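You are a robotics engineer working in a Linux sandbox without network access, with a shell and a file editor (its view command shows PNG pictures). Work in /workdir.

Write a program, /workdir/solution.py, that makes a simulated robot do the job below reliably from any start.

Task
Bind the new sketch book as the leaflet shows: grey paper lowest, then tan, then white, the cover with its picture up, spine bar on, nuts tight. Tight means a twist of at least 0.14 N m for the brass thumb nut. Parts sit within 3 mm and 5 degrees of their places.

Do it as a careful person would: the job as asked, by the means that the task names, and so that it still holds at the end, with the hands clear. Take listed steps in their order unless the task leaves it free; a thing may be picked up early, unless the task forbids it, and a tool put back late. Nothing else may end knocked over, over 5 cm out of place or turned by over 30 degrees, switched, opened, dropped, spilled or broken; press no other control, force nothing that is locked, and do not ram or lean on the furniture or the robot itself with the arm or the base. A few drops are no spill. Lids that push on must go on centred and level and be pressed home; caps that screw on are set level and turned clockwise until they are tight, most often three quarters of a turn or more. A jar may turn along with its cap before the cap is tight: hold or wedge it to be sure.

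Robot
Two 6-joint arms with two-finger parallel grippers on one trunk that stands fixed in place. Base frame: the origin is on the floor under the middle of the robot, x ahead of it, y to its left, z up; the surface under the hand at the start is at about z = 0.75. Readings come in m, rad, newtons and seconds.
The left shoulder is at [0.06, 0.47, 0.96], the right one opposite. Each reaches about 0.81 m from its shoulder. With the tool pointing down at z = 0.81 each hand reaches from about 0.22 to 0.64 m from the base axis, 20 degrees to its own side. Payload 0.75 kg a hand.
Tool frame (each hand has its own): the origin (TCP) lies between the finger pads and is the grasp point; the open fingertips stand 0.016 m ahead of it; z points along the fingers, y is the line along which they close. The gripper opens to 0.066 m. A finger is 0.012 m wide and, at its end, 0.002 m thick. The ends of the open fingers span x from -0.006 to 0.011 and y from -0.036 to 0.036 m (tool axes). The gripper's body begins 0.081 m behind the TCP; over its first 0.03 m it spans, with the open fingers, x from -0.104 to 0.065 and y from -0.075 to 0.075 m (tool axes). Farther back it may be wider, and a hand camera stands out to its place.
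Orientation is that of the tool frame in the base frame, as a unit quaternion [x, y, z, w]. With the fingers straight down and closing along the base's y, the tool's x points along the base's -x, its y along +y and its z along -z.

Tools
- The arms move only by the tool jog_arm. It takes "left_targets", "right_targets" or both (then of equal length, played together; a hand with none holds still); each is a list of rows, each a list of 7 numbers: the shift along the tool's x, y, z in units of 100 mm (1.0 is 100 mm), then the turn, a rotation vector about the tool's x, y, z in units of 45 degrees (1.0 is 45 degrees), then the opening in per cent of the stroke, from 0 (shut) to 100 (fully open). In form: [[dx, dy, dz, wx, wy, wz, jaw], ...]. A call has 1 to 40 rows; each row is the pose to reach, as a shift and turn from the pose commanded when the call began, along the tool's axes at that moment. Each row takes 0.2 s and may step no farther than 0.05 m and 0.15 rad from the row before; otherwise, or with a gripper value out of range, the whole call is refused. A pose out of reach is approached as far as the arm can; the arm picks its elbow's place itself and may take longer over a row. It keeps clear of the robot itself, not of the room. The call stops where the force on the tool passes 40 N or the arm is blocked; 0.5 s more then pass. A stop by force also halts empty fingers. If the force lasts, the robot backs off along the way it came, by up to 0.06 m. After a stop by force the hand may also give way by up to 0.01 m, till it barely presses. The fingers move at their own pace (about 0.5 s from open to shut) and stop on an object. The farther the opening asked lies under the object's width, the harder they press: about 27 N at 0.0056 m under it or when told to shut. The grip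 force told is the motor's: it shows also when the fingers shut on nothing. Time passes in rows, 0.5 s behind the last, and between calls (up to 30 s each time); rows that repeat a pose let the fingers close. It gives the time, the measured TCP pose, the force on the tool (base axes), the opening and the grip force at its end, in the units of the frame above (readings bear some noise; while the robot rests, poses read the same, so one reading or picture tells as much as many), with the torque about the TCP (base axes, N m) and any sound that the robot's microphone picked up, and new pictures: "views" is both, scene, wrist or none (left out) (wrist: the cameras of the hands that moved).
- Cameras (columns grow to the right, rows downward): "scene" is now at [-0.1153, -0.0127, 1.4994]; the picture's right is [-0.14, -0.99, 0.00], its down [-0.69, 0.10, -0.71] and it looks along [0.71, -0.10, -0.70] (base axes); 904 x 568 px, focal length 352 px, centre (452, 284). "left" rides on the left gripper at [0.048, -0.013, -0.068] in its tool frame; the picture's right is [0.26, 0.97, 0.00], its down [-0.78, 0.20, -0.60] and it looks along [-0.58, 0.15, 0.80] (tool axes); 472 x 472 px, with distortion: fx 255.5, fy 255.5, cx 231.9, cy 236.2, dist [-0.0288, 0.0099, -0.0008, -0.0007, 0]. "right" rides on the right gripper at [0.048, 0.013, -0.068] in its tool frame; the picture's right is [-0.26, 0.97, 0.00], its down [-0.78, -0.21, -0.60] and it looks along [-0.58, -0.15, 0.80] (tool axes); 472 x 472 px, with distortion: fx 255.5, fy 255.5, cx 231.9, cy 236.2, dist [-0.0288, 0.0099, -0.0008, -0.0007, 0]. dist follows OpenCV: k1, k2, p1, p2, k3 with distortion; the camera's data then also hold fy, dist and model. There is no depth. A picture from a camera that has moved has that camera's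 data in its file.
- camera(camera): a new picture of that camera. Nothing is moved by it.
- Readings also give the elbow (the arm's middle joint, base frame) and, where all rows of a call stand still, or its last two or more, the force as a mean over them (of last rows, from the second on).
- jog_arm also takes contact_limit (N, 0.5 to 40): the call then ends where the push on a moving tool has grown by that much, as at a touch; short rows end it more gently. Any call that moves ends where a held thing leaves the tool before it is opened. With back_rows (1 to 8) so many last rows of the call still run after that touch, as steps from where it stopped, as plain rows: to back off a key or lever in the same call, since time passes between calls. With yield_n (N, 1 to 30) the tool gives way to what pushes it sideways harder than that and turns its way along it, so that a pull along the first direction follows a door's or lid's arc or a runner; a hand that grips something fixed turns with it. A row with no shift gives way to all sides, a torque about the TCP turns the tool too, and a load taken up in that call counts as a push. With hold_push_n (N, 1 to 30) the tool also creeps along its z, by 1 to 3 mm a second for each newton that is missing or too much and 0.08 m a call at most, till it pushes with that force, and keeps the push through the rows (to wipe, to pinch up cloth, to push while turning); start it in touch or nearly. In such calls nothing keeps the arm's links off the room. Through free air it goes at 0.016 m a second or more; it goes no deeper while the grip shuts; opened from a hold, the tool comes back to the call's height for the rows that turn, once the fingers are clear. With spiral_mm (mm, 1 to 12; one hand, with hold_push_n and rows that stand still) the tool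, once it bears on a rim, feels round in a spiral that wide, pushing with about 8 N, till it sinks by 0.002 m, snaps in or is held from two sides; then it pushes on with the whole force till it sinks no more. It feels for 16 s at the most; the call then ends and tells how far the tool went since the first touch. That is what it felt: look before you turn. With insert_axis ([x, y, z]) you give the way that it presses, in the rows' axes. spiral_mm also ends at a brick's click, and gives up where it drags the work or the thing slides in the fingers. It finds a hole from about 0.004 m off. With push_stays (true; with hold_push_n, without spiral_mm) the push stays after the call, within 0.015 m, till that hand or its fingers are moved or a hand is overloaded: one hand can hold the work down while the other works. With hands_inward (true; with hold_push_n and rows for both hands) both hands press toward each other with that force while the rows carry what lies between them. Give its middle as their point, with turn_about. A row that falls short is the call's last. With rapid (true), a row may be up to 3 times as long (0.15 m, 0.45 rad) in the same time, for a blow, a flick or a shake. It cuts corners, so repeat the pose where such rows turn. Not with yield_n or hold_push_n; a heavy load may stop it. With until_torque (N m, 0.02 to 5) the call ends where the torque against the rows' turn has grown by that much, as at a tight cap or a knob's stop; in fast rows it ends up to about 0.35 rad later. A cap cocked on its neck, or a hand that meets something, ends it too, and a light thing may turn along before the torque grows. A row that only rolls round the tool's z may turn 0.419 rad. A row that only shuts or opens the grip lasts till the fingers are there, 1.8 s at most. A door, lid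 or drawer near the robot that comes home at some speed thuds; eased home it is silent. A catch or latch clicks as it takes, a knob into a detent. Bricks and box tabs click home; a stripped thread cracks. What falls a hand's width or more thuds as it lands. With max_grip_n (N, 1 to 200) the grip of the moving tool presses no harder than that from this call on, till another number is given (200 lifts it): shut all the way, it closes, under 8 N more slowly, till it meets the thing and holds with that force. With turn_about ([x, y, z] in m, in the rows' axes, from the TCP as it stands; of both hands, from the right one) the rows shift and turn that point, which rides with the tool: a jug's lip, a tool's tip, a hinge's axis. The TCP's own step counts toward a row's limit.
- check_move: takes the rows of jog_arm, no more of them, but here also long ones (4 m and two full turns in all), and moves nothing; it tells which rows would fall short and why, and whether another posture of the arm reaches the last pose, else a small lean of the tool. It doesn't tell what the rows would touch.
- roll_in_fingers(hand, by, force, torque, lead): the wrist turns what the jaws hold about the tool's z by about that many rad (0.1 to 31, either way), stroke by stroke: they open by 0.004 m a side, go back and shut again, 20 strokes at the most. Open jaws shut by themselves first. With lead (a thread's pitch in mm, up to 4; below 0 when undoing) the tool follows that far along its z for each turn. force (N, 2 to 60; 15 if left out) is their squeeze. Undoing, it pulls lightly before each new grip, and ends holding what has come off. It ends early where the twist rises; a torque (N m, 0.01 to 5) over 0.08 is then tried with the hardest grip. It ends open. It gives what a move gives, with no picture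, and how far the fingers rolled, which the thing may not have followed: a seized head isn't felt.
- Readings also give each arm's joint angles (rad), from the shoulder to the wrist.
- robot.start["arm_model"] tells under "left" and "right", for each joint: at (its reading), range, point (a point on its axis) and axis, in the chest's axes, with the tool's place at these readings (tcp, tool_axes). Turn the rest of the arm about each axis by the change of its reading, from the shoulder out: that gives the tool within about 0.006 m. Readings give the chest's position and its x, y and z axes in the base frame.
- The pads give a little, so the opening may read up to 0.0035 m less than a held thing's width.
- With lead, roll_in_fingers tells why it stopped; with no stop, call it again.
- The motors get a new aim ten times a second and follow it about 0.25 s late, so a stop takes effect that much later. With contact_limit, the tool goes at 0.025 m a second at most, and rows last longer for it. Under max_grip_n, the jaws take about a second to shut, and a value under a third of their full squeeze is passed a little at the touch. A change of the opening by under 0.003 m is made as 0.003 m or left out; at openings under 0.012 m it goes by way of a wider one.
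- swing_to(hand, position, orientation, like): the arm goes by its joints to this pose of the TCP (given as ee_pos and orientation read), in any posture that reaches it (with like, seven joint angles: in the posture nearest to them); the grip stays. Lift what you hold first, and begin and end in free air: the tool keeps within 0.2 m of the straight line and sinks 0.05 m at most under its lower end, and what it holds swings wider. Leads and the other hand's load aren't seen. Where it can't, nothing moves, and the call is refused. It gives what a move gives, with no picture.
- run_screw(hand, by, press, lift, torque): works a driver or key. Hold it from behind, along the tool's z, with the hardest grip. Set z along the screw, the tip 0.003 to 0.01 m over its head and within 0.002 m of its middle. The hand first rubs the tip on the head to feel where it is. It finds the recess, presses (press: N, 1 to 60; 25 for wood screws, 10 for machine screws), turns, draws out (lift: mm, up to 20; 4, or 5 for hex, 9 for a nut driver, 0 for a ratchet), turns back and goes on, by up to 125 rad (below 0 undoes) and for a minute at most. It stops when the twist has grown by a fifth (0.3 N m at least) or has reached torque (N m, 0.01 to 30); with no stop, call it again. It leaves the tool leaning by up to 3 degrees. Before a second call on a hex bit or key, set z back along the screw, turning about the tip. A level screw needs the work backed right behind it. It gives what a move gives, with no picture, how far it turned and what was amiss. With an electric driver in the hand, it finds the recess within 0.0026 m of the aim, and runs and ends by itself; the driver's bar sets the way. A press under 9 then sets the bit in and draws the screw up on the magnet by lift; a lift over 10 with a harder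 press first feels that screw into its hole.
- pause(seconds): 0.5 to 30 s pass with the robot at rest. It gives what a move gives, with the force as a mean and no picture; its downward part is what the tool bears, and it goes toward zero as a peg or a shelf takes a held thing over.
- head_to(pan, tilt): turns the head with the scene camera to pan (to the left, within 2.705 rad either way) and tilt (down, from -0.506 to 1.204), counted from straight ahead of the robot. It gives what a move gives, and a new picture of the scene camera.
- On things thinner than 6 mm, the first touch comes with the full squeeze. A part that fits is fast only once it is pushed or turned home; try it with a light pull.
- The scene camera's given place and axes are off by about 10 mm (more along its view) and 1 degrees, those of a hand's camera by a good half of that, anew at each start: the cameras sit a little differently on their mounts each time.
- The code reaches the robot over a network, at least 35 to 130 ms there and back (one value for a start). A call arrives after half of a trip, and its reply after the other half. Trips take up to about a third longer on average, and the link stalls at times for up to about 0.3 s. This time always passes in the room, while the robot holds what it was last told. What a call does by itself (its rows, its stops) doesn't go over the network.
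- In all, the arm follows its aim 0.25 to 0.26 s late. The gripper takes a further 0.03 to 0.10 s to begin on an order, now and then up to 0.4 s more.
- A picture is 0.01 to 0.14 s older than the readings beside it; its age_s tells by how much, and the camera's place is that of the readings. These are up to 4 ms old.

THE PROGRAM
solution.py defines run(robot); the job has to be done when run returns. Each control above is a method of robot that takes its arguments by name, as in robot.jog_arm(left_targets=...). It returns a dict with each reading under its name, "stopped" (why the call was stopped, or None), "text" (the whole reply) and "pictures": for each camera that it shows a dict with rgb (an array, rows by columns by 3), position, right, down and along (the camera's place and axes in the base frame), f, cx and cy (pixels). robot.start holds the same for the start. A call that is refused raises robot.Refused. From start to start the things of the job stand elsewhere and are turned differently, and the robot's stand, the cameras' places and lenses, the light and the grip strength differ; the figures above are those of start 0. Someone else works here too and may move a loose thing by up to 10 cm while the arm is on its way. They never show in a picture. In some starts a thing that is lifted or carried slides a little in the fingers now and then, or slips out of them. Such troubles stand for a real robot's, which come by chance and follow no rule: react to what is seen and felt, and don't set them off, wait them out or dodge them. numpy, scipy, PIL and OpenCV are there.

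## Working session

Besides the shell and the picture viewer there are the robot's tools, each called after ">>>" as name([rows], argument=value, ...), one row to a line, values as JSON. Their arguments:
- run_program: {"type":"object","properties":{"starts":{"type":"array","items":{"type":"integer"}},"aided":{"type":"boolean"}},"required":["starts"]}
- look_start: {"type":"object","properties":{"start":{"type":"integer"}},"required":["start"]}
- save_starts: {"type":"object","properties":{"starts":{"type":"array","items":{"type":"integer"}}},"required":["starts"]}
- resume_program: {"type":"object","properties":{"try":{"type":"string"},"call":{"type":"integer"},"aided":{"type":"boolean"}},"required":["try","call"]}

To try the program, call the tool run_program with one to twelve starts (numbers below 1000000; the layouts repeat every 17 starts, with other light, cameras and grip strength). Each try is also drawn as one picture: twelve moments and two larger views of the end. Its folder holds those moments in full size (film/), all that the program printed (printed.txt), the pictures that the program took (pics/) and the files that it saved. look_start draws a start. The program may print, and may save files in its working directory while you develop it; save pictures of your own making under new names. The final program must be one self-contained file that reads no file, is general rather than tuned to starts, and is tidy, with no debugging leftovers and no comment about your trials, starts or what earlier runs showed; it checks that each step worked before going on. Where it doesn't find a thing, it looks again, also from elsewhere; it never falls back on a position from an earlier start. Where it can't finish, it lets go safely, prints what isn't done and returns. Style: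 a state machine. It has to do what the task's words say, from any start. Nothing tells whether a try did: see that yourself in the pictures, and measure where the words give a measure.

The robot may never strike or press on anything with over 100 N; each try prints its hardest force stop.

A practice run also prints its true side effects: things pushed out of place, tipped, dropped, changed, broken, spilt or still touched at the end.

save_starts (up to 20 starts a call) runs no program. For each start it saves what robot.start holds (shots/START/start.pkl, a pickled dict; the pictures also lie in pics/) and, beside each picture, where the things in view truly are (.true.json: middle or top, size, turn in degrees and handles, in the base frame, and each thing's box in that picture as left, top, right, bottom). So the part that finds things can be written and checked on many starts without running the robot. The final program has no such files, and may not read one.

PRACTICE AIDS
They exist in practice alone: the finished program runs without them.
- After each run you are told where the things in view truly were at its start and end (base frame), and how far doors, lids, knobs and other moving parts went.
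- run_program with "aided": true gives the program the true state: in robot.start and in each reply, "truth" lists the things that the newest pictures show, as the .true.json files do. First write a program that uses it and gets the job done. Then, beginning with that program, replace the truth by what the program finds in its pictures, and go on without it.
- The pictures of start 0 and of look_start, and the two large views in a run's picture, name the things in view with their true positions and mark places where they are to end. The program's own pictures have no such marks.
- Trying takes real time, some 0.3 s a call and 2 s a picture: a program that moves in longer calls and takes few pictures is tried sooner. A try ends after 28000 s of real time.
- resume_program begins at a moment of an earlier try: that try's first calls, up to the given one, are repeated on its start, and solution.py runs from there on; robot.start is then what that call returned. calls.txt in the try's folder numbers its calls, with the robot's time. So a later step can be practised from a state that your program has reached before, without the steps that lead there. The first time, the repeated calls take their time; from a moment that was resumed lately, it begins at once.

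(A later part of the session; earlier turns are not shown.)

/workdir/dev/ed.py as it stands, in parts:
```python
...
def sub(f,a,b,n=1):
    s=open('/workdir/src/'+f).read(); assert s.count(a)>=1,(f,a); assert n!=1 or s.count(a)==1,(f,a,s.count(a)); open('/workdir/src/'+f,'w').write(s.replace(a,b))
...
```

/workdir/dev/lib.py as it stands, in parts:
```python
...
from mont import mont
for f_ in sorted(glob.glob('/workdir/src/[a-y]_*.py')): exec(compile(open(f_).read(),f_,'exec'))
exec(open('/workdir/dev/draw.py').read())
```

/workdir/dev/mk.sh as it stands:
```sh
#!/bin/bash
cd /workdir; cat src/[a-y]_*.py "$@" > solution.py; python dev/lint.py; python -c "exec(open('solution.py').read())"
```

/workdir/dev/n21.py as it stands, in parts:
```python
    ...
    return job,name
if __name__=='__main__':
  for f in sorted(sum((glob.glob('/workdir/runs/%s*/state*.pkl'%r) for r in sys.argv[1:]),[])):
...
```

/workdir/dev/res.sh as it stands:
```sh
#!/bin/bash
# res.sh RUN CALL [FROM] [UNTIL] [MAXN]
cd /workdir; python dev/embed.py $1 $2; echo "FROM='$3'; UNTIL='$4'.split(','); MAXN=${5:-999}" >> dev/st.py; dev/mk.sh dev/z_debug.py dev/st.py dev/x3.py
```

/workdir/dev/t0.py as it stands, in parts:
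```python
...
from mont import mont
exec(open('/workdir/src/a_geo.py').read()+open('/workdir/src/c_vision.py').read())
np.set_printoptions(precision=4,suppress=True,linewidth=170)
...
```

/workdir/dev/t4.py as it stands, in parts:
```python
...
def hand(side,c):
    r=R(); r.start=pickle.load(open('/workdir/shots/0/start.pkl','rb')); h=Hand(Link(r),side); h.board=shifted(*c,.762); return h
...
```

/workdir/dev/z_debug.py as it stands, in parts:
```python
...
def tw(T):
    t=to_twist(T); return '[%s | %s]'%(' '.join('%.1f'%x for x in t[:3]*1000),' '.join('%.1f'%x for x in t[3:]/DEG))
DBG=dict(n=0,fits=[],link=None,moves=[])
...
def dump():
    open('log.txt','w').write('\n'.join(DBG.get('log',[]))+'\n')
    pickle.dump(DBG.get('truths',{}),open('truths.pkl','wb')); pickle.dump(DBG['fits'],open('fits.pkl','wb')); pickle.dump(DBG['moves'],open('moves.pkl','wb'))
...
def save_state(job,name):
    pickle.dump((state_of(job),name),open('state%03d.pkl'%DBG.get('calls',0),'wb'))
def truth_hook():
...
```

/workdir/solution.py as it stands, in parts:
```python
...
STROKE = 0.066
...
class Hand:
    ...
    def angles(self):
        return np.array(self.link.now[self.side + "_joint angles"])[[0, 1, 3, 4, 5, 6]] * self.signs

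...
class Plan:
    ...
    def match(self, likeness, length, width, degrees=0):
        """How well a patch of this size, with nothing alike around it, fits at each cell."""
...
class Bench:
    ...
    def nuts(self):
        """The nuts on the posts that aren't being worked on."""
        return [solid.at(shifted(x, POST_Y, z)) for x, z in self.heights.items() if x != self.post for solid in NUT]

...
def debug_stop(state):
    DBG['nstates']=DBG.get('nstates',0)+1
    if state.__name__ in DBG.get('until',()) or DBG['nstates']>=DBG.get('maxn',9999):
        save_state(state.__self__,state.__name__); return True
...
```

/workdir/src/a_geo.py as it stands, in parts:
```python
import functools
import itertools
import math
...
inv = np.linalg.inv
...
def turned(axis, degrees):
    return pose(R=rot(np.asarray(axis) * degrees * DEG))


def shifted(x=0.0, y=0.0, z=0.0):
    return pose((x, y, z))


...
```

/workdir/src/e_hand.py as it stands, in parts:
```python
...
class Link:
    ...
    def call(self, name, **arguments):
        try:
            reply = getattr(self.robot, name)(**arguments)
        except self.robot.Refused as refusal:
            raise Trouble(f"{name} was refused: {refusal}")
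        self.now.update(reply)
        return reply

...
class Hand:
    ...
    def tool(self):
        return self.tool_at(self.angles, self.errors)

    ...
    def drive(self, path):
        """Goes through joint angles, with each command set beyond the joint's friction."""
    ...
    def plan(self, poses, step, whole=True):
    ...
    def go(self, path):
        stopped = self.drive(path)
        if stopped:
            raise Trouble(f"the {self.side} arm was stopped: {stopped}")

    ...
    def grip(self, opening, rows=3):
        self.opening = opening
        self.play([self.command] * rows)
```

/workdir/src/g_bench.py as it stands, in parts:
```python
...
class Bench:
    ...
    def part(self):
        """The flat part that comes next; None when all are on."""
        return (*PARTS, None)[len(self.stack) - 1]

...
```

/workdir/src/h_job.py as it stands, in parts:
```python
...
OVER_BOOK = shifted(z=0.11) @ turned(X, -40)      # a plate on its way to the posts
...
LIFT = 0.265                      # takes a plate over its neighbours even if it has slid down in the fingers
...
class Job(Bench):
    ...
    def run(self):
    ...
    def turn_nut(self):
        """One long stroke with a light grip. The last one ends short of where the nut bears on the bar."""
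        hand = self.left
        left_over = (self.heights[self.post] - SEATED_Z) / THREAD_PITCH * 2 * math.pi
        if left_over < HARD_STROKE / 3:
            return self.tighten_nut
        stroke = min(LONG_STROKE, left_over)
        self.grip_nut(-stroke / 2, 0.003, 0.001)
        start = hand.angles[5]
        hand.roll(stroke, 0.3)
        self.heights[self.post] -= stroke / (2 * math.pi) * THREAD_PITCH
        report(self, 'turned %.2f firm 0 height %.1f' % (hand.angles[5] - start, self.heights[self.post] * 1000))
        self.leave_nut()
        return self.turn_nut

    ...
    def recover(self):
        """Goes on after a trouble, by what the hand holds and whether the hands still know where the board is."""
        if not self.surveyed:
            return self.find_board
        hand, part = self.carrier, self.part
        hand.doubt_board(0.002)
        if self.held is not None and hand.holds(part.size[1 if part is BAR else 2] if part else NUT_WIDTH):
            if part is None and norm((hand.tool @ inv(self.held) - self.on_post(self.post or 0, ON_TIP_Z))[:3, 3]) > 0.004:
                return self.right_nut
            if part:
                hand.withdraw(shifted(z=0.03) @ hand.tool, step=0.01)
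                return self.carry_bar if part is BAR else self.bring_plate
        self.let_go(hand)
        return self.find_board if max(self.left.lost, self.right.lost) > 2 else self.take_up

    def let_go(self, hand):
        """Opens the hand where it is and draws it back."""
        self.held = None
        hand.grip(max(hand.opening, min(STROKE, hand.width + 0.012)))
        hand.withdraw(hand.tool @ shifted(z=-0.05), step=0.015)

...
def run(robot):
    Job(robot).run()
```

```bash
cd /workdir && grep -h "in hand" runs/04[0-5]*/log.txt | grep -v pitch | cut -c1-140 | awk '{print}' | sort -k3 | head -5; for d in runs/04[0-5]_*; do grep -H "in hand" $d/log.txt | grep -v pitch | python3 -c "
import sys,re
for l in sys.stdin:
    m=re.search(r'in hand \[([^|]*)\|([^\]]*)\] (\S+) \[(.*)\]',l)
    t=[float(x) for x in m.group(1).split()]
    if max(abs(x) for x in t)>6: print(l.strip()[:170])
"; done
```

```text
[271 341s] in hand [-0.0 -0.0 0.0 | 0.0 -0.0 0.0] 0.0 [ -48.7 -125.     4.5]
[271 341s] in hand [-0.0 -0.0 0.0 | 0.0 -0.0 0.0] 0.0 [ -48.7 -125.     4.5]
[99 142s] in hand [-0.0 -0.6 -3.9 | -0.6 0.9 0.0] 0.81 [ -52.4 -138.9    2.8]
[35 56s] in hand [-0.0 0.9 -0.3 | 0.1 -0.1 0.1] 0.79 [ -49.4 -123.4    4.1]
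[46 74s] in hand [-0.0 1.5 -1.1 | 0.1 -0.0 0.0] 0.88 [ -23.8 -151.9    4. ]
runs/042_start20/log.txt:[101 140s] in hand [-6.8 2.6 -4.8 | -0.7 0.5 3.4] 0.77 [ -52.7 -139.3    4. ]
runs/042_start22/log.txt:[88 129s] in hand [-7.5 3.3 -2.8 | 0.1 0.7 4.5] 0.83 [ -52.  -124.5    4.8]
runs/043_start19/log.txt:[75 110s] in hand [-15.3 26.1 -1.2 | -0.8 -0.1 -4.5] 0.78 [ -21.9 -152.8    2.5]
runs/043_start26/log.txt:[32 54s] in hand [-18.0 24.4 -0.0 | 0.1 -0.5 -0.8] 0.86 [ -26.8 -149.5    2.4]
runs/043_start29/log.txt:[114 150s] in hand [-8.6 3.2 -1.4 | -0.3 0.2 4.0] 0.86 [ -52.8 -137.5    3.3]
runs/043_start33/log.txt:[32 51s] in hand [-7.0 0.9 -1.9 | -0.1 0.1 3.8] 0.85 [ -50.5 -121.4    4.5]
runs/043_start33/log.txt:[65 87s] in hand [-18.3 27.7 -2.2 | -0.0 0.3 -2.7] 0.81 [ -23.  -154.8    4.4]
runs/043_start33/log.txt:[69 92s] in hand [-7.9 -9.4 -1.3 | -0.1 -0.4 0.6] 0.92 [ -16.6 -144.8    5.6]
runs/043_start33/log.txt:[71 95s] in hand [-7.9 -9.5 -2.1 | -0.0 -0.0 0.4] 0.93 [  -9.6 -135.2    7.7]
runs/043_start33/log.txt:[73 98s] in hand [-11.7 -9.7 -2.1 | 0.1 -0.1 1.3] 0.89 [  -0.8 -125.5    9.9]
runs/043_start33/log.txt:[75 101s] in hand [-10.6 -9.2 -1.1 | 0.0 -0.3 1.3] 0.79 [   7.3 -116.6   11. ]
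runs/043_start33/log.txt:[77 104s] in hand [-9.9 -8.4 -1.3 | -0.1 -0.1 1.2] 0.92 [  14.9 -108.5   12.2]
runs/043_start33/log.txt:[81 108s] in hand [-7.3 -9.9 -0.1 | 0.2 -0.1 0.9] 0.91 [ 27.2 -91.4  14. ]
runs/043_start33/log.txt:[83 111s] in hand [-11.0 -8.3 -3.0 | -0.1 -0.4 1.3] 0.86 [ 36.5 -84.   16.7]
runs/043_start33/log.txt:[85 114s] in hand [-6.3 9.0 -12.3 | 1.6 -9.4 1.4] 0.85 [ 45.  -93.2  24.4]
runs/043_start33/log.txt:[261 324s] in hand [8.6 -6.3 -4.3 | -0.6 -0.5 2.5] 0.25 [ -62.4 -116.1    8.1]
runs/043_start33/log.txt:[261 324s] in hand [17.0 -51.3 13.4 | 3.8 -1.0 9.1] 0.36 [-76.7 -62.8  -3.1]
runs/043_start33/log.txt:[263 328s] in hand [22.0 -46.8 4.2 | -1.1 4.6 2.4] 0.35 [-73.6 -75.1  -7. ]
runs/043_start33/log.txt:[263 328s] in hand [4.7 120.8 -5.7 | -0.9 -3.3 -1.2] 0.35 [ -47.5 -247.     9.3]
runs/043_start33/log.txt:[265 332s] in hand [21.4 -27.4 -1.9 | -0.1 2.8 -7.2] 0.26 [ -57.6 -105.6    3. ]
runs/043_start33/log.txt:[265 332s] in hand [18.5 -41.7 -3.8 | -0.8 0.8 9.2] 0.38 [-79.8 -71.5   6.1]
runs/043_start33/log.txt:[267 336s] in hand [7.7 15.2 -17.9 | -5.0 5.0 -2.1] 0.28 [ -52.4 -143.4    5.1]
runs/043_start33/log.txt:[267 336s] in hand [7.7 15.2 -17.9 | -5.0 5.0 -2.1] 0.28 [ -52.4 -143.4    5.1]
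runs/044_start33/log.txt:[65 87s] in hand [-18.3 27.7 -2.1 | 0.0 0.3 -2.8] 0.8 [ -22.9 -154.9    4.4]
runs/045_start2/log.txt:[191 304s] in hand [-7.7 4.5 -1.8 | -0.2 0.1 2.7] 0.78 [ -26.8 -172.     2.5]
runs/045_start3/log.txt:[58 93s] in hand [-7.2 2.4 -2.9 | -0.2 -0.0 4.2] 0.77 [ -51.1 -124.     4.5]
runs/045_start3/log.txt:[138 225s] in hand [-8.3 1.6 -3.2 | -0.4 -1.4 3.8] 0.65 [ -48.2 -123.7    6. ]
runs/045_start3/log.txt:[140 231s] in hand [-9.0 6.6 0.9 | 0.1 1.2 4.4] 0.64 [ -49.2 -126.8    4.5]
runs/045_start3/log.txt:[180 291s] in hand [-10.4 2.8 -2.6 | -0.2 -0.0 4.6] 0.85 [ -51.2 -140.1    4.6]
```

```bash
cd /workdir && cat dev/x3.py dev/embed.py && dev/res.sh 045_start11 71 "" "" 1 && tail -30 solution.py | cut -c1-200
```

```text
def run(robot):
    job=Job(robot); DBG['link']=job.link; restore(job,STATE); truth_hook(); DBG['until']=UNTIL; DBG['maxn']=MAXN
    job.find_board=getattr(job,FROM or STATE_NAME)
    try: job.run()
    finally: dump()
# embed.py RUN CALL -> dev/st.py
import sys,glob,base64,zlib
d=sorted(glob.glob('/workdir/runs/%s*'%sys.argv[1]))[0]; n=int(sys.argv[2])
open('/workdir/dev/st.py','w').write("import base64,zlib\nSTATE,STATE_NAME=pickle.loads(zlib.decompress(base64.b64decode(%r)))\nDBG['calls']=%d\n"%(base64.b64encode(zlib.compress(open(d+'/state%03d.pkl'%n,'rb').read())).decode(),n))
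        save_state(state.__self__,state.__name__); return True
def report(self,what):
    h,n=self.left,self.link.now
    say('  ',what,'tip',((inv(self.on_post(self.post,0))@h.tool@shifted(z=0.016))[:3,3]*1000).round(1),'lean %.1f'%lean(h.tool@DOWN),'j6 %.2f'%h.angles[5],'w %.1f'%(h.width*1000),n['left_finger_force'
def state_of(job):
    return dict(book=job.book,rack=job.rack,stack=[plain(p) for p in job.stack],held=job.held,hands={h.side:{k:v for k,v in h.__dict__.items() if k!='link'} for h in(job.left,job.right)},extra={k:v fo
def restore(job,s):
    job.book,job.rack,job.held=s['book'],s['rack'],s['held']; job.stack=[Solid(*t) for t in s['stack']]
    job.__dict__.update(s['extra'])
    for h in(job.left,job.right): h.__dict__.update(s['hands'][h.side])
def save_state(job,name):
    pickle.dump((state_of(job),name),open('state%03d.pkl'%DBG.get('calls',0),'wb'))
def truth_hook():
    call=Link.call
    def c2(self,name,**kw):
        r=call(self,name,**kw)
        if name=='camera' and r.get('truth') and DBG.get('truth',True):
            DBG.setdefault('truths',{})[DBG['n']+1]=r['truth']
            say('     truth',' '.join('%s%s y%s t%s'%(x['name'][:4],x['centre'],x['yaw'],x['tilt']) for x in r['truth'] if x['name'][:4] in DBG.get('show',('bras','back','spin'))))
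        return r
    Link.call=c2
import base64,zlib
STATE,STATE_NAME=pickle.loads(zlib.decompress(base64.b64decode('eJzNegk4lG3ft+xaKanQoo1EpUJ0d152FYoUFbIOQxhmhmzFXfaUMCiSpOzJWojzypLSIoWsFam0KO1F4tP8r57vfZ/v7n763vd9juMdx4E555yZ3/X//3/LnMcE8cdjeR7ubT9H
DBG['calls']=71
FROM=''; UNTIL=''.split(','); MAXN=1
def run(robot):
    job=Job(robot); DBG['link']=job.link; restore(job,STATE); truth_hook(); DBG['until']=UNTIL; DBG['maxn']=MAXN
    job.find_board=getattr(job,FROM or STATE_NAME)
    try: job.run()
    finally: dump()
```

>>> resume_program(try="045_start11", call=71, aided=true)

```text
start 11: the program ran to its end; ended at 112 s after 2 calls; force stops 0; side effects: sb tan is still touched; picture: runs/046_start11/film.png
truly, at the start (base frame, m): back cover with posts middle [0.425, 0.055, 0.804], turned -90.0 degrees; grey paper block middle [0.415, -0.195, 0.86], turned 159.0 degrees; tan paper block middle [0.415, -0.285, 0.86], turned 137.0 degrees; white paper block middle [0.415, -0.15, 0.86], turned 145.0 degrees; front cover with daisies middle [0.415, -0.238, 0.863], turned 90.0 degrees; spine bar middle [0.415, 0.23, 0.776], turned -90.0 degrees; brass thumb nut middle [0.353, 0.359, 0.769], turned 59.0 degrees; brass thumb nut middle [0.497, 0.192, 0.769], turned -27.0 degrees; brass thumb nut middle [0.456, 0.358, 0.769], turned -6.0 degrees; binding drawing board middle [0.515, 0.02, 0.773], turned -90.0 degrees; leaflet middle [0.672, 0.02, 0.895], turned -90.0 degrees
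truly, at the end (base frame, m): back cover with posts middle [0.424, 0.055, 0.804], turned -90.0 degrees; grey paper block middle [0.424, 0.056, 0.792], turned -90.0 degrees; tan paper block middle [0.427, -0.003, 0.925], turned -87.0 degrees; white paper block middle [0.415, -0.15, 0.86], turned 172.0 degrees; front cover with daisies middle [0.415, -0.238, 0.863], turned 90.0 degrees; spine bar middle [0.415, 0.23, 0.776], turned -90.0 degrees; brass thumb nut middle [0.353, 0.359, 0.769], turned 59.0 degrees; brass thumb nut middle [0.497, 0.192, 0.769], turned -27.0 degrees; brass thumb nut middle [0.456, 0.358, 0.769], turned -6.0 degrees; binding drawing board middle [0.515, 0.02, 0.773], turned -90.0 degrees; leaflet middle [0.672, 0.02, 0.895], turned -90.0 degrees
```

```bash
cd /workdir && cat dev/ed.py dev/lint.py; grep -n "say(\|report(\|debug_stop\|save_state" src/*.py | grep -v "^\S*\s*say(\|^\S*\s*report(" 
```

```text
import re
def sub(f,a,b,n=1):
    s=open('/workdir/src/'+f).read(); assert s.count(a)>=1,(f,a); assert n!=1 or s.count(a)==1,(f,a,s.count(a)); open('/workdir/src/'+f,'w').write(s.replace(a,b))
def body(f,name,new,indent='    '):
    s=open('/workdir/src/'+f).read()
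    m=re.search(r'^%sdef %s\(.*?(?=\n\n%s(def |@|# ----)|\n\n\n|\Z)'%(indent,name,indent),s,re.S|re.M); assert m,name
    open('/workdir/src/'+f,'w').write(s[:m.start()]+new.strip('\n')+('\n' if m.end()==len(s) else '')+s[m.end():])
import ast,builtins,symtable,sys
src=open('/workdir/solution.py').read(); top=symtable.symtable(src,'s','exec')
known={s.get_name() for s in top.get_symbols() if s.is_assigned() or s.is_imported() or s.is_namespace()}|set(dir(builtins))
used=set()
def walk(t):
    for s in t.get_symbols():
        if s.is_referenced() and (s.is_global() or t is top) and not (s.is_local() and t is not top):
            used.add(s.get_name())
            if s.get_name() not in known: print('UNDEFINED',s.get_name(),'in',t.get_name())
        if False: pass
        if t.get_type()=='function' and s.is_local() and not s.is_referenced() and not s.is_parameter() and len(sys.argv)>1 and s.get_name()!='_': print('unused local',s.get_name(),t.get_name())
    for c in t.get_children(): walk(c)
walk(top)
tree=ast.parse(src)
attrs={n.attr for n in ast.walk(tree) if isinstance(n,ast.Attribute) and isinstance(n.ctx,ast.Store)}|{n.name for n in ast.walk(tree) if isinstance(n,ast.FunctionDef)}|{n.id for c in ast.walk(tree) if isinstance(c,ast.ClassDef) for b in c.body if isinstance(b,(ast.Assign,ast.AnnAssign)) for n in ast.walk(b) if isinstance(n,ast.Name)}
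for n in ast.walk(tree):
    if isinstance(n,ast.Attribute) and isinstance(n.value,ast.Name) and n.value.id in('self','job','hand') and n.attr not in attrs and not n.attr.startswith('__'): print('UNDEFINED attr',n.attr,n.lineno)
if len(sys.argv)>1:
    print('unused:',sorted(known-set(dir(builtins))-used))
    loaded={n.attr for n in ast.walk(tree) if isinstance(n,ast.Attribute) and isinstance(n.ctx,ast.Load)}|used
    print('unused attrs:',sorted(attrs-loaded-{n.id for n in ast.walk(tree) if isinstance(n,ast.Name) and isinstance(n.ctx,ast.Load)}))
src/h_job.py:62:            if state is None or debug_stop(state):
```

```bash
cd /workdir && cat > dev/build.py <<'EOF'
# builds the clean program
import glob,re,subprocess
text=''.join(open(f).read() for f in sorted(glob.glob('/workdir/src/[a-y]_*.py')))
lines=[l for l in text.split('\n') if not re.match(r'\s*(say|report)\(',l) and not l.rstrip().endswith('# dev')]
text='\n'.join(lines).replace(' or debug_stop(state)','')
text=re.sub(r'\n{4,}','\n\n\n',text).rstrip('\n')+'\n'
open('/workdir/solution.py','w').write(text)
assert not re.search(r'say\(|report\(|debug|save_state',text)
subprocess.run(['python','/workdir/dev/lint.py','all'])
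exec(compile(text,'solution.py','exec'),{'__name__':'__main__'})
print(len(lines),'lines; longest',max(map(len,lines)),'; over 125:',sum(len(l)>125 for l in lines))
EOF
python - <<'EOF'
exec(open('dev/ed.py').read())
sub('h_job.py',"        start = hand.angles[5]\n","        start = hand.angles[5]  # dev\n")
sub('a_geo.py',"import functools\n",'''"""Binds the sketch book.

The right hand takes the three papers and the cover from the rack and threads them onto the posts, while the left
hand's camera watches. The left hand then puts the spine bar on, and fetches and screws down the three thumb nuts.
All places are measured in the hands' pictures, from the board that the jig stands on.
"""
import functools
''')
sub('h_job.py','''        self.let_go(hand)
        return self.find_board if max''','''        if self.held is not None or hand.opening < STROKE:
            self.let_go(hand)
        return self.find_board if max''')
EOF
grep -n "def let_go" -A6 src/h_job.py; python dev/build.py; awk 'length>125 {print FILENAME": "FNR": "length}' solution.py
```

```text
710:    def let_go(self, hand):
711-        """Opens the hand where it is and draws it back."""
712-        self.held = None
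713-        hand.grip(max(hand.opening, min(STROKE, hand.width + 0.012)))
714-        hand.withdraw(hand.tool @ shifted(z=-0.05), step=0.015)
715-
716-    def give_up(self):
unused local across measure
unused local along measure
unused local base slopes
unused local share hand_skin
unused local M backward
unused local axis within_reach
unused local points fits
unused local q learn_place
unused local back play
unused local labels spot_nuts
unused local walnut spot_bar
unused local a shows_hole
unused local way resting_nut
unused local y read_rack
unused local grid shows_picture
unused local taken loose_nuts
unused local obstacles choose
unused local middle rake_nut
unused local blocked rake_nut
unused: ['run']
unused attrs: []
1871 lines; longest 133 ; over 125: 8
solution.py: 506: 126
solution.py: 1265: 127
solution.py: 1308: 127
solution.py: 1483: 127
solution.py: 1566: 126
solution.py: 1568: 133
solution.py: 1605: 131
solution.py: 1651: 128
```

>>> run_program(starts=[36,37,38,39,40,41,42,43,44,45,46,47])

```text
start 36: the program ran to its end; ended at 1057 s after 699 calls; force stops 0; side effects: none; picture: runs/047_start36/film.png
truly, at the start (base frame, m): back cover with posts middle [0.525, 0.005, 0.804], turned -90.0 degrees; grey paper block middle [0.515, -0.245, 0.86], turned 165.0 degrees; tan paper block middle [0.515, -0.335, 0.86], turned 140.0 degrees; white paper block middle [0.515, -0.2, 0.86], turned 149.0 degrees; front cover with daisies middle [0.515, -0.288, 0.863], turned 90.0 degrees; spine bar middle [0.515, 0.18, 0.776], turned -90.0 degrees; brass thumb nut middle [0.56, 0.351, 0.756], turned 87.0 degrees; brass thumb nut middle [0.664, 0.227, 0.769], turned 48.0 degrees; brass thumb nut middle [0.408, 0.152, 0.769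], turned 110.0 degrees; binding drawing board middle [0.615, -0.03, 0.773], turned -90.0 degrees
truly, at the end (base frame, m): back cover with posts middle [0.525, 0.005, 0.804], turned -91.0 degrees; grey paper block middle [0.525, 0.006, 0.792], turned -90.0 degrees; tan paper block middle [0.524, 0.006, 0.797], turned -91.0 degrees; white paper block middle [0.524, 0.007, 0.802], turned -91.0 degrees; front cover with daisies middle [0.525, 0.004, 0.806], turned -91.0 degrees; spine bar middle [0.525, 0.086, 0.811], turned -91.0 degrees; brass thumb nut middle [0.479, 0.086, 0.821], turned 156.0 degrees; brass thumb nut middle [0.573, 0.085, 0.821], turned 30.0 degrees; brass thumb nut middle [0.526, 0.085, 0.821], turned 139.0 degrees; daisy card set middle [0.64, -0.707, 0.759], turned -93.0 degrees; binding drawing board middle [0.615, -0.029, 0.773], turned -90.0 degrees; red paint tin middle [0.74, -0.707, 0.76], turned -87.0 degrees
wipe_plate: the grey paper had to be wiped into its place
take_nut: the nut isn't where it was seen
tighten_nut: the nut isn't seen on its post
tighten_nut: the nut isn't seen on its post
The sketch book is bound.

start 37: the program ran to its end; ended at 905 s after 633 calls; force stops 0; side effects: none; picture: runs/047_start37/film.png
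truly, at the start (base frame, m): back cover with posts middle [0.475, 0.055, 0.804], turned -90.0 degrees; grey paper block middle [0.465, -0.195, 0.86], turned 164.0 degrees; tan paper block middle [0.465, -0.285, 0.86], turned 144.0 degrees; white paper block middle [0.465, -0.15, 0.86], turned 151.0 degrees; front cover with daisies middle [0.465, -0.238, 0.863], turned 90.0 degrees; spine bar middle [0.465, 0.23, 0.776], turned -90.0 degrees; brass thumb nut middle [0.35, 0.334, 0.769], turned -21.0 degrees; brass thumb nut middle [0.342, 0.218, 0.769], turned -161.0 degrees; brass thumb nut middle [0.311, 0.311, 0.769], turned -99.0 degrees; binding drawing board middle [0.565, 0.02, 0.773], turned -90.0 degrees; leaflet middle [0.722, 0.02, 0.895], turned -90.0 degrees
truly, at the end (base frame, m): grey paper block middle [0.472, 0.059, 0.792], turned -91.0 degrees; tan paper block middle [0.472, 0.06, 0.797], turned -91.0 degrees; white paper block middle [0.472, 0.059, 0.802], turned -90.0 degrees; front cover with daisies middle [0.472, 0.058, 0.806], turned -90.0 degrees; spine bar middle [0.473, 0.139, 0.811], turned -90.0 degrees; brass thumb nut middle [0.521, 0.138, 0.821], turned -89.0 degrees; brass thumb nut middle [0.474, 0.138, 0.821], turned -168.0 degrees; brass thumb nut middle [0.427, 0.139, 0.821], turned 176.0 degrees; daisy card set middle [0.59, -0.657, 0.759], turned -93.0 degrees; red paint tin middle [0.69, -0.657, 0.76], turned -87.0 degrees; binding drawing board middle [0.564, 0.022, 0.773], turned -90.0 degrees
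wipe_plate: the grey paper had to be wiped into its place
The sketch book is bound.

start 38: the program ran to its end; ended at 1006 s after 683 calls; force stops 0; side effects: none; picture: runs/047_start38/film.png
truly, at the start (base frame, m): back cover with posts middle [0.475, 0.005, 0.804], turned -90.0 degrees; grey paper block middle [0.465, -0.245, 0.86], turned -122.0 degrees; tan paper block middle [0.465, -0.335, 0.86], turned -113.0 degrees; white paper block middle [0.465, -0.2, 0.86], turned -116.0 degrees; front cover with daisies middle [0.465, -0.288, 0.863], turned 90.0 degrees; spine bar middle [0.465, 0.18, 0.776], turned -90.0 degrees; brass thumb nut middle [0.296, 0.127, 0.759], turned -132.0 degrees; brass thumb nut middle [0.552, 0.381, 0.756], turned -78.0 degrees; brass thumb nut middle [0.459, 0.352, 0.756], turned 2.0 degrees; binding drawing board middle [0.565, -0.03, 0.773], turned -90.0 degrees; leaflet middle [0.722, -0.03, 0.895], turned -90.0 degrees
truly, at the end (base frame, m): back cover with posts middle [0.472, 0.009, 0.804], turned -90.0 degrees; grey paper block middle [0.472, 0.01, 0.792], turned -90.0 degrees; tan paper block middle [0.474, 0.011, 0.797], turned -89.0 degrees; white paper block middle [0.472, 0.011, 0.802], turned -91.0 degrees; front cover with daisies middle [0.471, 0.009, 0.806], turned -91.0 degrees; spine bar middle [0.472, 0.089, 0.811], turned -90.0 degrees; brass thumb nut middle [0.472, 0.09, 0.821], turned 106.0 degrees; brass thumb nut middle [0.425, 0.09, 0.821], turned -180.0 degrees; brass thumb nut middle [0.519, 0.09, 0.821], turned 159.0 degrees; daisy card set middle [0.59, -0.707, 0.759], turned -93.0 degrees; red paint tin middle [0.69, -0.707, 0.76], turned -87.0 degrees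; binding drawing board middle [0.563, -0.027, 0.773], turned -90.0 degrees
The sketch book is bound.

start 39: the program ran to its end; ended at 1114 s after 822 calls; force stops 0; side effects: none; picture: runs/047_start39/film.png
truly, at the start (base frame, m): back cover with posts middle [0.475, 0.055, 0.804], turned -90.0 degrees; grey paper block middle [0.465, -0.195, 0.86], turned 166.0 degrees; tan paper block middle [0.465, -0.285, 0.86], turned 138.0 degrees; white paper block middle [0.465, -0.15, 0.86], turned 147.0 degrees; front cover with daisies middle [0.465, -0.238, 0.863], turned 90.0 degrees; spine bar middle [0.465, 0.23, 0.776], turned -90.0 degrees; brass thumb nut middle [0.463, 0.436, 0.756], turned -9.0 degrees; brass thumb nut middle [0.321, 0.406, 0.756], turned -98.0 degrees; brass thumb nut middle [0.635, 0.312, 0.769], turned 170.0 degrees; binding drawing board middle [0.565, 0.02, 0.773], turned -90.0 degrees; leaflet middle [0.722, 0.02, 0.895], turned -90.0 degrees
truly, at the end (base frame, m): back cover with posts middle [0.475, 0.056, 0.804], turned -91.0 degrees; grey paper block middle [0.476, 0.058, 0.792], turned -91.0 degrees; tan paper block middle [0.475, 0.058, 0.797], turned -91.0 degrees; white paper block middle [0.475, 0.058, 0.802], turned -91.0 degrees; front cover with daisies middle [0.475, 0.056, 0.806], turned -90.0 degrees; spine bar middle [0.476, 0.136, 0.811], turned -91.0 degrees; brass thumb nut middle [0.429, 0.138, 0.821], turned -74.0 degrees; brass thumb nut middle [0.523, 0.137, 0.821], turned -110.0 degrees; brass thumb nut middle [0.476, 0.137, 0.821], turned 116.0 degrees; daisy card set middle [0.59, -0.657, 0.759], turned -93.0 degrees; red paint tin middle [0.69, -0.657, 0.76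], turned -87.0 degrees; binding drawing board middle [0.565, 0.021, 0.773], turned -90.0 degrees
turn_nut: the nut on the post isn't between the fingers
seat_nut: the nut doesn't go onto its post
take_nut: the nut isn't where it was seen
The sketch book is bound.

start 40: the program ran to its end; ended at 891 s after 640 calls; force stops 0; side effects: none; picture: runs/047_start40/film.png
truly, at the start (base frame, m): back cover with posts middle [0.425, -0.095, 0.804], turned -90.0 degrees; grey paper block middle [0.415, -0.345, 0.86], turned 167.0 degrees; tan paper block middle [0.415, -0.435, 0.86], turned 143.0 degrees; white paper block middle [0.415, -0.3, 0.86], turned 152.0 degrees; front cover with daisies middle [0.415, -0.388, 0.863], turned 90.0 degrees; spine bar middle [0.415, 0.08, 0.776], turned -90.0 degrees; brass thumb nut middle [0.299, 0.025, 0.769], turned -146.0 degrees; brass thumb nut middle [0.373, 0.123, 0.769], turned 121.0 degrees; brass thumb nut middle [0.422, 0.293, 0.756], turned 125.0 degrees; binding drawing board middle [0.515, -0.13, 0.773], turned -90.0 degrees; leaflet middle [0.672, -0.13, 0.895], turned -90.0 degrees
truly, at the end (base frame, m): back cover with posts middle [0.425, -0.093, 0.804], turned -91.0 degrees; grey paper block middle [0.425, -0.091, 0.792], turned -91.0 degrees; tan paper block middle [0.424, -0.091, 0.797], turned -92.0 degrees; white paper block middle [0.425, -0.091, 0.802], turned -91.0 degrees; front cover with daisies middle [0.425, -0.093, 0.806], turned -91.0 degrees; spine bar middle [0.425, -0.012, 0.811], turned -92.0 degrees; brass thumb nut middle [0.379, -0.011, 0.821], turned -154.0 degrees; brass thumb nut middle [0.426, -0.012, 0.821], turned 99.0 degrees; brass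 thumb nut middle [0.473, -0.012, 0.821], turned 98.0 degrees; binding drawing board middle [0.515, -0.128, 0.773], turned -90.0 degrees; daisy card set middle [0.54, -0.807, 0.759], turned -93.0 degrees
The sketch book is bound.

start 41: the program ran to its end; ended at 860 s after 607 calls; force stops 0; side effects: none; picture: runs/047_start41/film.png
truly, at the start (base frame, m): back cover with posts middle [0.475, 0.055, 0.804], turned -90.0 degrees; grey paper block middle [0.465, -0.195, 0.86], turned 164.0 degrees; tan paper block middle [0.465, -0.285, 0.86], turned 144.0 degrees; white paper block middle [0.465, -0.15, 0.86], turned 151.0 degrees; front cover with daisies middle [0.465, -0.238, 0.863], turned 90.0 degrees; spine bar middle [0.465, 0.23, 0.776], turned -90.0 degrees; brass thumb nut middle [0.334, 0.353, 0.769], turned -82.0 degrees; brass thumb nut middle [0.355, 0.175, 0.769], turned -92.0 degrees; brass thumb nut middle [0.34, 0.287, 0.769], turned 83.0 degrees; daisy card set middle [0.59, -0.657, 0.759], turned -93.0 degrees; red paint tin middle [0.69, -0.657, 0.76], turned -87.0 degrees; binding drawing board middle [0.565, 0.02, 0.773], turned -90.0 degrees
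truly, at the end (base frame, m): back cover with posts middle [0.475, 0.056, 0.804], turned -91.0 degrees; grey paper block middle [0.475, 0.058, 0.792], turned -90.0 degrees; tan paper block middle [0.474, 0.059, 0.797], turned -91.0 degrees; white paper block middle [0.474, 0.058, 0.802], turned -91.0 degrees; front cover with daisies middle [0.474, 0.056, 0.806], turned -90.0 degrees; spine bar middle [0.476, 0.138, 0.811], turned -91.0 degrees; brass thumb nut middle [0.429, 0.138, 0.821], turned -163.0 degrees; brass thumb nut middle [0.476, 0.137, 0.821], turned -143.0 degrees; brass thumb nut middle [0.523, 0.137, 0.821], turned 26.0 degrees; daisy card set middle [0.59, -0.657, 0.759], turned -93.0 degrees; red paint tin middle [0.69, -0.657, 0.76], turned -87.0 degrees; binding drawing board middle [0.565, 0.021, 0.773], turned -90.0 degrees
wipe_plate: the grey paper had to be wiped into its place
The sketch book is bound.

start 42: the program ran to its end; ended at 877 s after 676 calls; force stops 0; side effects: none; picture: runs/047_start42/film.png
truly, at the start (base frame, m): back cover with posts middle [0.475, 0.005, 0.804], turned -90.0 degrees; grey paper block middle [0.465, -0.245, 0.86], turned 162.0 degrees; tan paper block middle [0.465, -0.335, 0.86], turned 140.0 degrees; white paper block middle [0.465, -0.2, 0.86], turned 148.0 degrees; front cover with daisies middle [0.465, -0.288, 0.863], turned 90.0 degrees; spine bar middle [0.465, 0.18, 0.776], turned -90.0 degrees; brass thumb nut middle [0.416, 0.314, 0.769], turned 146.0 degrees; brass thumb nut middle [0.334, 0.082, 0.769], turned 30.0 degrees; brass thumb nut middle [0.581, 0.276, 0.769], turned 149.0 degrees; binding drawing board middle [0.565, -0.03, 0.773], turned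 -90.0 degrees; daisy card set middle [0.59, -0.707, 0.759], turned -93.0 degrees; leaflet middle [0.722, -0.03, 0.895], turned -90.0 degrees
truly, at the end (base frame, m): grey paper block middle [0.471, 0.01, 0.792], turned -91.0 degrees; tan paper block middle [0.47, 0.01, 0.797], turned -92.0 degrees; white paper block middle [0.471, 0.011, 0.802], turned -91.0 degrees; front cover with daisies middle [0.471, 0.008, 0.806], turned -91.0 degrees; spine bar middle [0.472, 0.09, 0.811], turned -91.0 degrees; brass thumb nut middle [0.426, 0.09, 0.821], turned 56.0 degrees; brass thumb nut middle [0.52, 0.089, 0.821], turned -11.0 degrees; brass thumb nut middle [0.473, 0.089, 0.821], turned 55.0 degrees; daisy card set middle [0.59, -0.707, 0.759], turned -93.0 degrees; red paint tin middle [0.69, -0.707, 0.76], turned -87.0 degrees; binding drawing board middle [0.563, -0.027, 0.773], turned -90.0 degrees
wipe_plate: the grey paper had to be wiped into its place
The sketch book is bound.

start 43: the program ran to its end; ended at 944 s after 655 calls; force stops 0; side effects: none; picture: runs/047_start43/film.png
truly, at the start (base frame, m): back cover with posts middle [0.425, -0.045, 0.804], turned -90.0 degrees; grey paper block middle [0.415, -0.295, 0.86], turned 163.0 degrees; tan paper block middle [0.415, -0.385, 0.86], turned 139.0 degrees; white paper block middle [0.415, -0.25, 0.86], turned 147.0 degrees; front cover with daisies middle [0.415, -0.338, 0.863], turned 90.0 degrees; spine bar middle [0.415, 0.13, 0.776], turned -90.0 degrees; brass thumb nut middle [0.519, 0.258, 0.769], turned 148.0 degrees; brass thumb nut middle [0.529, 0.031, 0.769], turned -48.0 degrees; brass thumb nut middle [0.335, 0.058, 0.769], turned 4.0 degrees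; binding drawing board middle [0.515, -0.08, 0.773], turned -90.0 degrees; leaflet middle [0.672, -0.08, 0.895], turned -90.0 degrees
truly, at the end (base frame, m): grey paper block middle [0.422, -0.041, 0.792], turned -90.0 degrees; tan paper block middle [0.422, -0.04, 0.797], turned -90.0 degrees; white paper block middle [0.422, -0.04, 0.802], turned -90.0 degrees; front cover with daisies middle [0.422, -0.043, 0.806], turned -90.0 degrees; spine bar middle [0.422, 0.038, 0.811], turned -90.0 degrees; brass thumb nut middle [0.376, 0.038, 0.821], turned 50.0 degrees; brass thumb nut middle [0.423, 0.038, 0.821], turned 30.0 degrees; brass thumb nut middle [0.47, 0.038, 0.821], turned 139.0 degrees; daisy card set middle [0.54, -0.757, 0.759], turned -93.0 degrees; binding drawing board middle [0.514, -0.079, 0.773], turned -90.0 degrees; red paint tin middle [0.64, -0.757, 0.76], turned -87.0 degrees
turn_nut: the nut isn't seen on its post
The sketch book is bound.

start 44: the program ran to its end; ended at 904 s after 646 calls; force stops 0; side effects: none; picture: runs/047_start44/film.png
truly, at the start (base frame, m): back cover with posts middle [0.425, 0.005, 0.804], turned -90.0 degrees; grey paper block middle [0.415, -0.245, 0.86], turned 161.0 degrees; tan paper block middle [0.415, -0.335, 0.86], turned 138.0 degrees; white paper block middle [0.415, -0.2, 0.86], turned 146.0 degrees; front cover with daisies middle [0.415, -0.288, 0.863], turned 90.0 degrees; spine bar middle [0.415, 0.18, 0.776], turned -90.0 degrees; brass thumb nut middle [0.331, 0.315, 0.769], turned -77.0 degrees; brass thumb nut middle [0.49, 0.364, 0.756], turned -13.0 degrees; brass thumb nut middle [0.557, 0.277, 0.769], turned 32.0 degrees; binding drawing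 board middle [0.515, -0.03, 0.773], turned -90.0 degrees; leaflet middle [0.672, -0.03, 0.895], turned -90.0 degrees
truly, at the end (base frame, m): back cover with posts middle [0.424, 0.007, 0.804], turned -91.0 degrees; grey paper block middle [0.423, 0.009, 0.792], turned -91.0 degrees; tan paper block middle [0.423, 0.01, 0.797], turned -91.0 degrees; white paper block middle [0.423, 0.009, 0.802], turned -91.0 degrees; front cover with daisies middle [0.423, 0.007, 0.806], turned -91.0 degrees; spine bar middle [0.425, 0.089, 0.811], turned -91.0 degrees; brass thumb nut middle [0.472, 0.088, 0.821], turned -98.0 degrees; brass thumb nut middle [0.378, 0.089, 0.821], turned -110.0 degrees; brass thumb nut middle [0.425, 0.088, 0.821], turned -52.0 degrees; daisy card set middle [0.54, -0.707, 0.759], turned -93.0 degrees; red paint tin middle [0.64, -0.707, 0.76], turned -87.0 degrees; binding drawing board middle [0.514, -0.028, 0.773], turned -90.0 degrees
carry_nut: the left arm was stopped: stopped in row 6 (left hand): the held thing left the tool; the commanded pose is now the measured one
The sketch book is bound.

start 45: the program ran to its end; ended at 983 s after 699 calls; force stops 0; side effects: none; picture: runs/047_start45/film.png
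truly, at the start (base frame, m): back cover with posts middle [0.425, 0.055, 0.804], turned -90.0 degrees; grey paper block middle [0.415, -0.195, 0.86], turned 159.0 degrees; tan paper block middle [0.415, -0.285, 0.86], turned 137.0 degrees; white paper block middle [0.415, -0.15, 0.86], turned 145.0 degrees; front cover with daisies middle [0.415, -0.238, 0.863], turned 90.0 degrees; spine bar middle [0.415, 0.23, 0.776], turned -90.0 degrees; brass thumb nut middle [0.353, 0.359, 0.769], turned 59.0 degrees; brass thumb nut middle [0.497, 0.192, 0.769], turned -27.0 degrees; brass thumb nut middle [0.456, 0.358, 0.769], turned -6.0 degrees; binding drawing board middle [0.515, 0.02, 0.773], turned -90.0 degrees; leaflet middle [0.672, 0.02, 0.895], turned -90.0 degrees
truly, at the end (base frame, m): back cover with posts middle [0.423, 0.058, 0.804], turned -91.0 degrees; grey paper block middle [0.423, 0.059, 0.792], turned -90.0 degrees; tan paper block middle [0.422, 0.06, 0.797], turned -91.0 degrees; white paper block middle [0.422, 0.06, 0.802], turned -91.0 degrees; front cover with daisies middle [0.422, 0.059, 0.806], turned -90.0 degrees; spine bar middle [0.424, 0.14, 0.811], turned -90.0 degrees; brass thumb nut middle [0.424, 0.139, 0.821], turned 77.0 degrees; brass thumb nut middle [0.377, 0.139, 0.821], turned -20.0 degrees; brass thumb nut middle [0.471, 0.138, 0.821], turned -65.0 degrees; daisy card set middle [0.54, -0.657, 0.759], turned -93.0 degrees; red paint tin middle [0.64, -0.657, 0.76], turned -87.0 degrees; binding drawing board middle [0.513, 0.022, 0.773], turned -90.0 degrees
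wipe_plate: the grey paper had to be wiped into its place
turn_nut: the nut isn't seen on its post
The sketch book is bound.

start 46: the program ran to its end; ended at 1016 s after 681 calls; force stops 0; side effects: none; picture: runs/047_start46/film.png
truly, at the start (base frame, m): back cover with posts middle [0.475, 0.055, 0.804], turned -90.0 degrees; grey paper block middle [0.465, -0.195, 0.86], turned 162.0 degrees; tan paper block middle [0.465, -0.285, 0.86], turned 140.0 degrees; white paper block middle [0.465, -0.15, 0.86], turned 148.0 degrees; front cover with daisies middle [0.465, -0.238, 0.863], turned 90.0 degrees; spine bar middle [0.465, 0.23, 0.776], turned -90.0 degrees; brass thumb nut middle [0.528, 0.352, 0.769], turned -152.0 degrees; brass thumb nut middle [0.308, 0.177, 0.769], turned -160.0 degrees; brass thumb nut middle [0.512, 0.278, 0.769], turned 89.0 degrees; binding drawing board middle [0.565, 0.02, 0.773], turned -90.0 degrees
truly, at the end (base frame, m): grey paper block middle [0.473, 0.058, 0.792], turned -91.0 degrees; tan paper block middle [0.473, 0.059, 0.797], turned -91.0 degrees; white paper block middle [0.473, 0.059, 0.802], turned -91.0 degrees; front cover with daisies middle [0.473, 0.056, 0.806], turned -91.0 degrees; spine bar middle [0.474, 0.138, 0.811], turned -91.0 degrees; brass thumb nut middle [0.428, 0.138, 0.821], turned -71.0 degrees; brass thumb nut middle [0.522, 0.137, 0.821], turned -142.0 degrees; brass thumb nut middle [0.475, 0.138, 0.821], turned 55.0 degrees; daisy card set middle [0.59, -0.657, 0.759], turned -93.0 degrees; red paint tin middle [0.69, -0.657, 0.76], turned -87.0 degrees; binding drawing board middle [0.565, 0.021, 0.773], turned -90.0 degrees
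carry_nut: the left arm was stopped: stopped in row 7 (left hand): the held thing left the tool; the commanded pose is now the measured one
right_nut: the left arm was stopped: stopped in row 4 (left hand): the held thing left the tool; the commanded pose is now the measured one
The sketch book is bound.

start 47: the program ran to its end; ended at 879 s after 617 calls; force stops 0; side effects: none; picture: runs/047_start47/film.png
truly, at the start (base frame, m): back cover with posts middle [0.475, 0.055, 0.804], turned -90.0 degrees; grey paper block middle [0.465, -0.195, 0.86], turned 163.0 degrees; tan paper block middle [0.465, -0.285, 0.86], turned 138.0 degrees; white paper block middle [0.465, -0.15, 0.86], turned 146.0 degrees; front cover with daisies middle [0.465, -0.238, 0.863], turned 90.0 degrees; spine bar middle [0.465, 0.23, 0.776], turned -90.0 degrees; brass thumb nut middle [0.496, 0.275, 0.769], turned 105.0 degrees; brass thumb nut middle [0.591, 0.108, 0.769], turned -78.0 degrees; brass thumb nut middle [0.555, 0.19, 0.769], turned 120.0 degrees; daisy card set middle [0.59, -0.657, 0.759], turned -93.0 degrees; binding drawing board middle [0.565, 0.02, 0.773], turned -90.0 degrees; red paint tin middle [0.69, -0.657, 0.76], turned -87.0 degrees; leaflet middle [0.722, 0.02, 0.895], turned -90.0 degrees
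truly, at the end (base frame, m): back cover with posts middle [0.473, 0.057, 0.804], turned -90.0 degrees; grey paper block middle [0.473, 0.059, 0.792], turned -90.0 degrees; tan paper block middle [0.472, 0.06, 0.797], turned -91.0 degrees; white paper block middle [0.472, 0.059, 0.802], turned -91.0 degrees; front cover with daisies middle [0.472, 0.057, 0.806], turned -91.0 degrees; spine bar middle [0.473, 0.139, 0.811], turned -90.0 degrees; brass thumb nut middle [0.521, 0.138, 0.821], turned 99.0 degrees; brass thumb nut middle [0.427, 0.138, 0.821], turned 10.0 degrees; brass thumb nut middle [0.474, 0.138, 0.821], turned 155.0 degrees; daisy card set middle [0.59, -0.657, 0.759], turned -93.0 degrees; red paint tin middle [0.69, -0.657, 0.76], turned -87.0 degrees; binding drawing board middle [0.564, 0.022, 0.773], turned -90.0 degrees
take_nut: the nut isn't where it was seen
right_nut: the left hand can't reach [-0.095  0.243  0.03 ]
The sketch book is bound.
```

View /workdir/runs/047_start36/film.png

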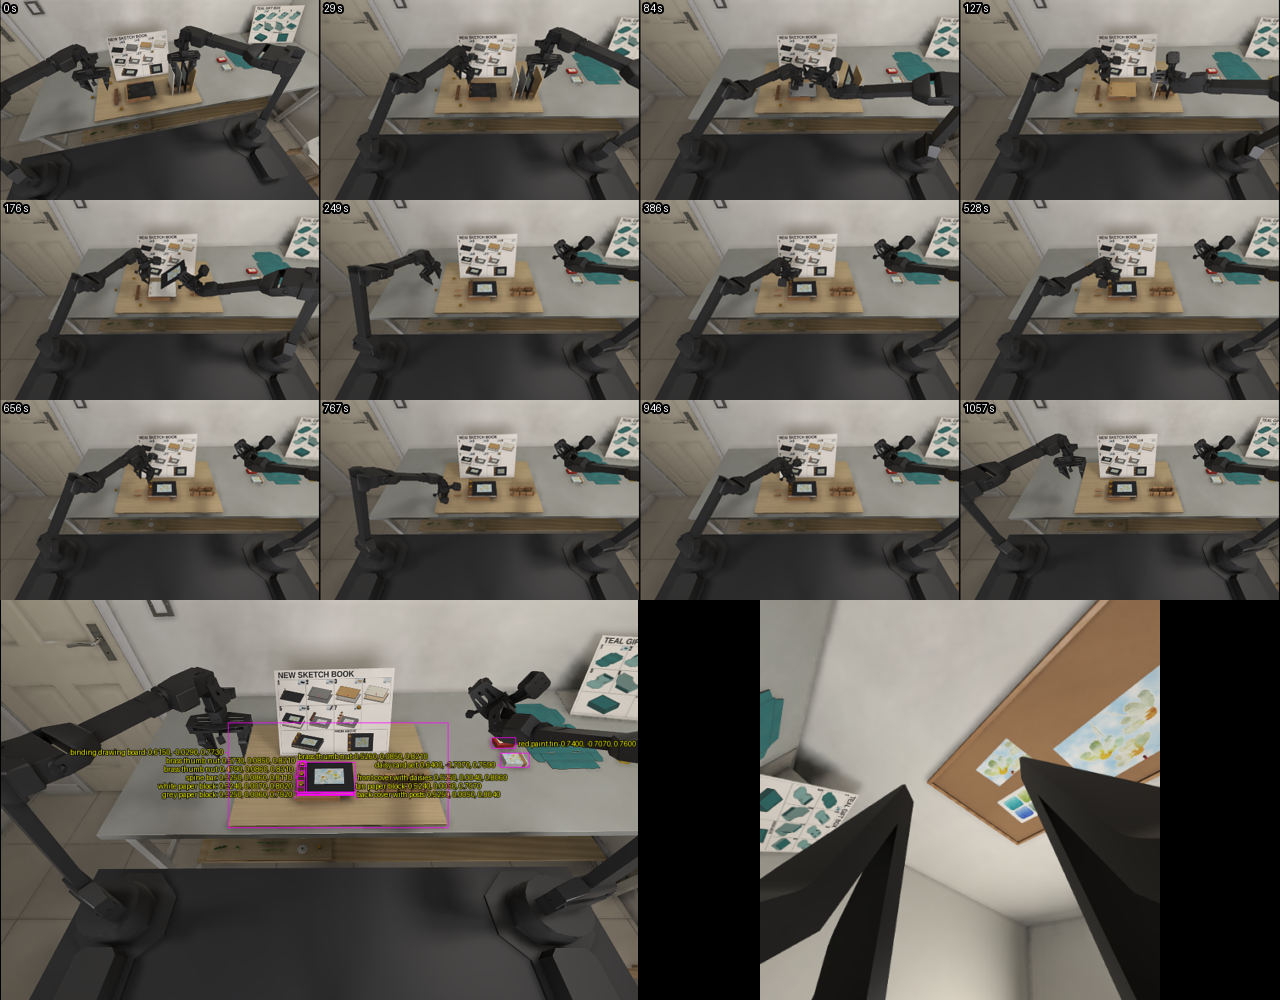

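```bash
cd /workdir && cp solution.py dev/final_v1.py && cp -r src src_old4 && ls runs/047_start36 runs/047_start36/pics | head -20; ls runs/047_start36/pics | wc -l; cat dev/final.py; du -sh runs; df -h /workdir | tail -1
```

```text
runs/047_start36:
calls.txt
film
film.png
pics
printed.txt
solution.py

runs/047_start36/pics:
000_left.json
000_left.png
000_right.json
000_right.png
000_scene.json
000_scene.png
006_scene.json
006_scene.png
007_scene.json
007_scene.png
008_left.json
310
import pickle,sys,glob
for d in sorted(sum((glob.glob('/workdir/runs/%s*'%a) for a in sys.argv[1:]),[])):
    try: t=pickle.load(open(d+'/truths.pkl','rb'))
    except Exception: continue
    last={}
    for k in sorted(t):
        b=[x for x in t[k] if x['name'][:4]=='back']
        if not b: continue
        for x in t[k]:
            if x['name'][:4] in('grey','tan ','whit','fron','spin','bind'): last[x['name'][:4]]=([round((p-q)*1000) for p,q in zip(x['centre'],b[0]['centre'])],x['yaw']-b[0]['yaw'])
    print(d[-11:],last)
7.6G	runs
/dev/vda        252G  9.2G   72G  12% /
```

```bash
cd /workdir && cat > dev/x8.py <<'EOF'
# lets the first plate fall at a point of its way; saves pictures from the lookouts
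class Test(Job):
    def carry_plate(self):
        self.rack.pop(self.part.name, None)
        hand=self.right
        path=hand.plan([shifted(-0.01, -0.12, LIFT) @ turned(X, -70) @ self.held, OVER_BOOK @ self.held, self.book @ shifted(0, 0.05, 0.085) @ turned(X, -15) @ self.held],0.025)
        f=np.random.default_rng(int(abs(self.link.robot.start['left_joint angles'][0]*1e4+self.link.robot.start['right_wrist_force'][0]*10+hand.angles[0]*1e5))).uniform(0.05,0.95)
        n=max(1,int(f*len(path))); print('drop at',n,'of',len(path))
        hand.go(path[:n]); print(tw(hand.tool@inv(self.held)))
        hand.opening=0.03; hand.drive(path[n:n+3]); hand.grip(0.03,5)
        self.held=None
        save_state(self,'recover')
        t=self.link.call('camera',camera='scene')['truth']
        b=[x for x in self.link.robot.start['truth'] if x['name'][:4]=='back'][0]['centre']
        for x in t:
            if x['name'][:4] in ('grey','whit','tan ','fron'): print(x['name'][:4],(np.array(x['centre'])-b+[0,0,0.025]).round(3),x['yaw'],x['tilt'])
def run(robot):
    job=Test(robot); DBG['link']=job.link; truth_hook()
    try: job.run()
    finally: dump()
EOF
dev/mk.sh dev/z_debug.py dev/x8.py
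```

```text
(no output)
```

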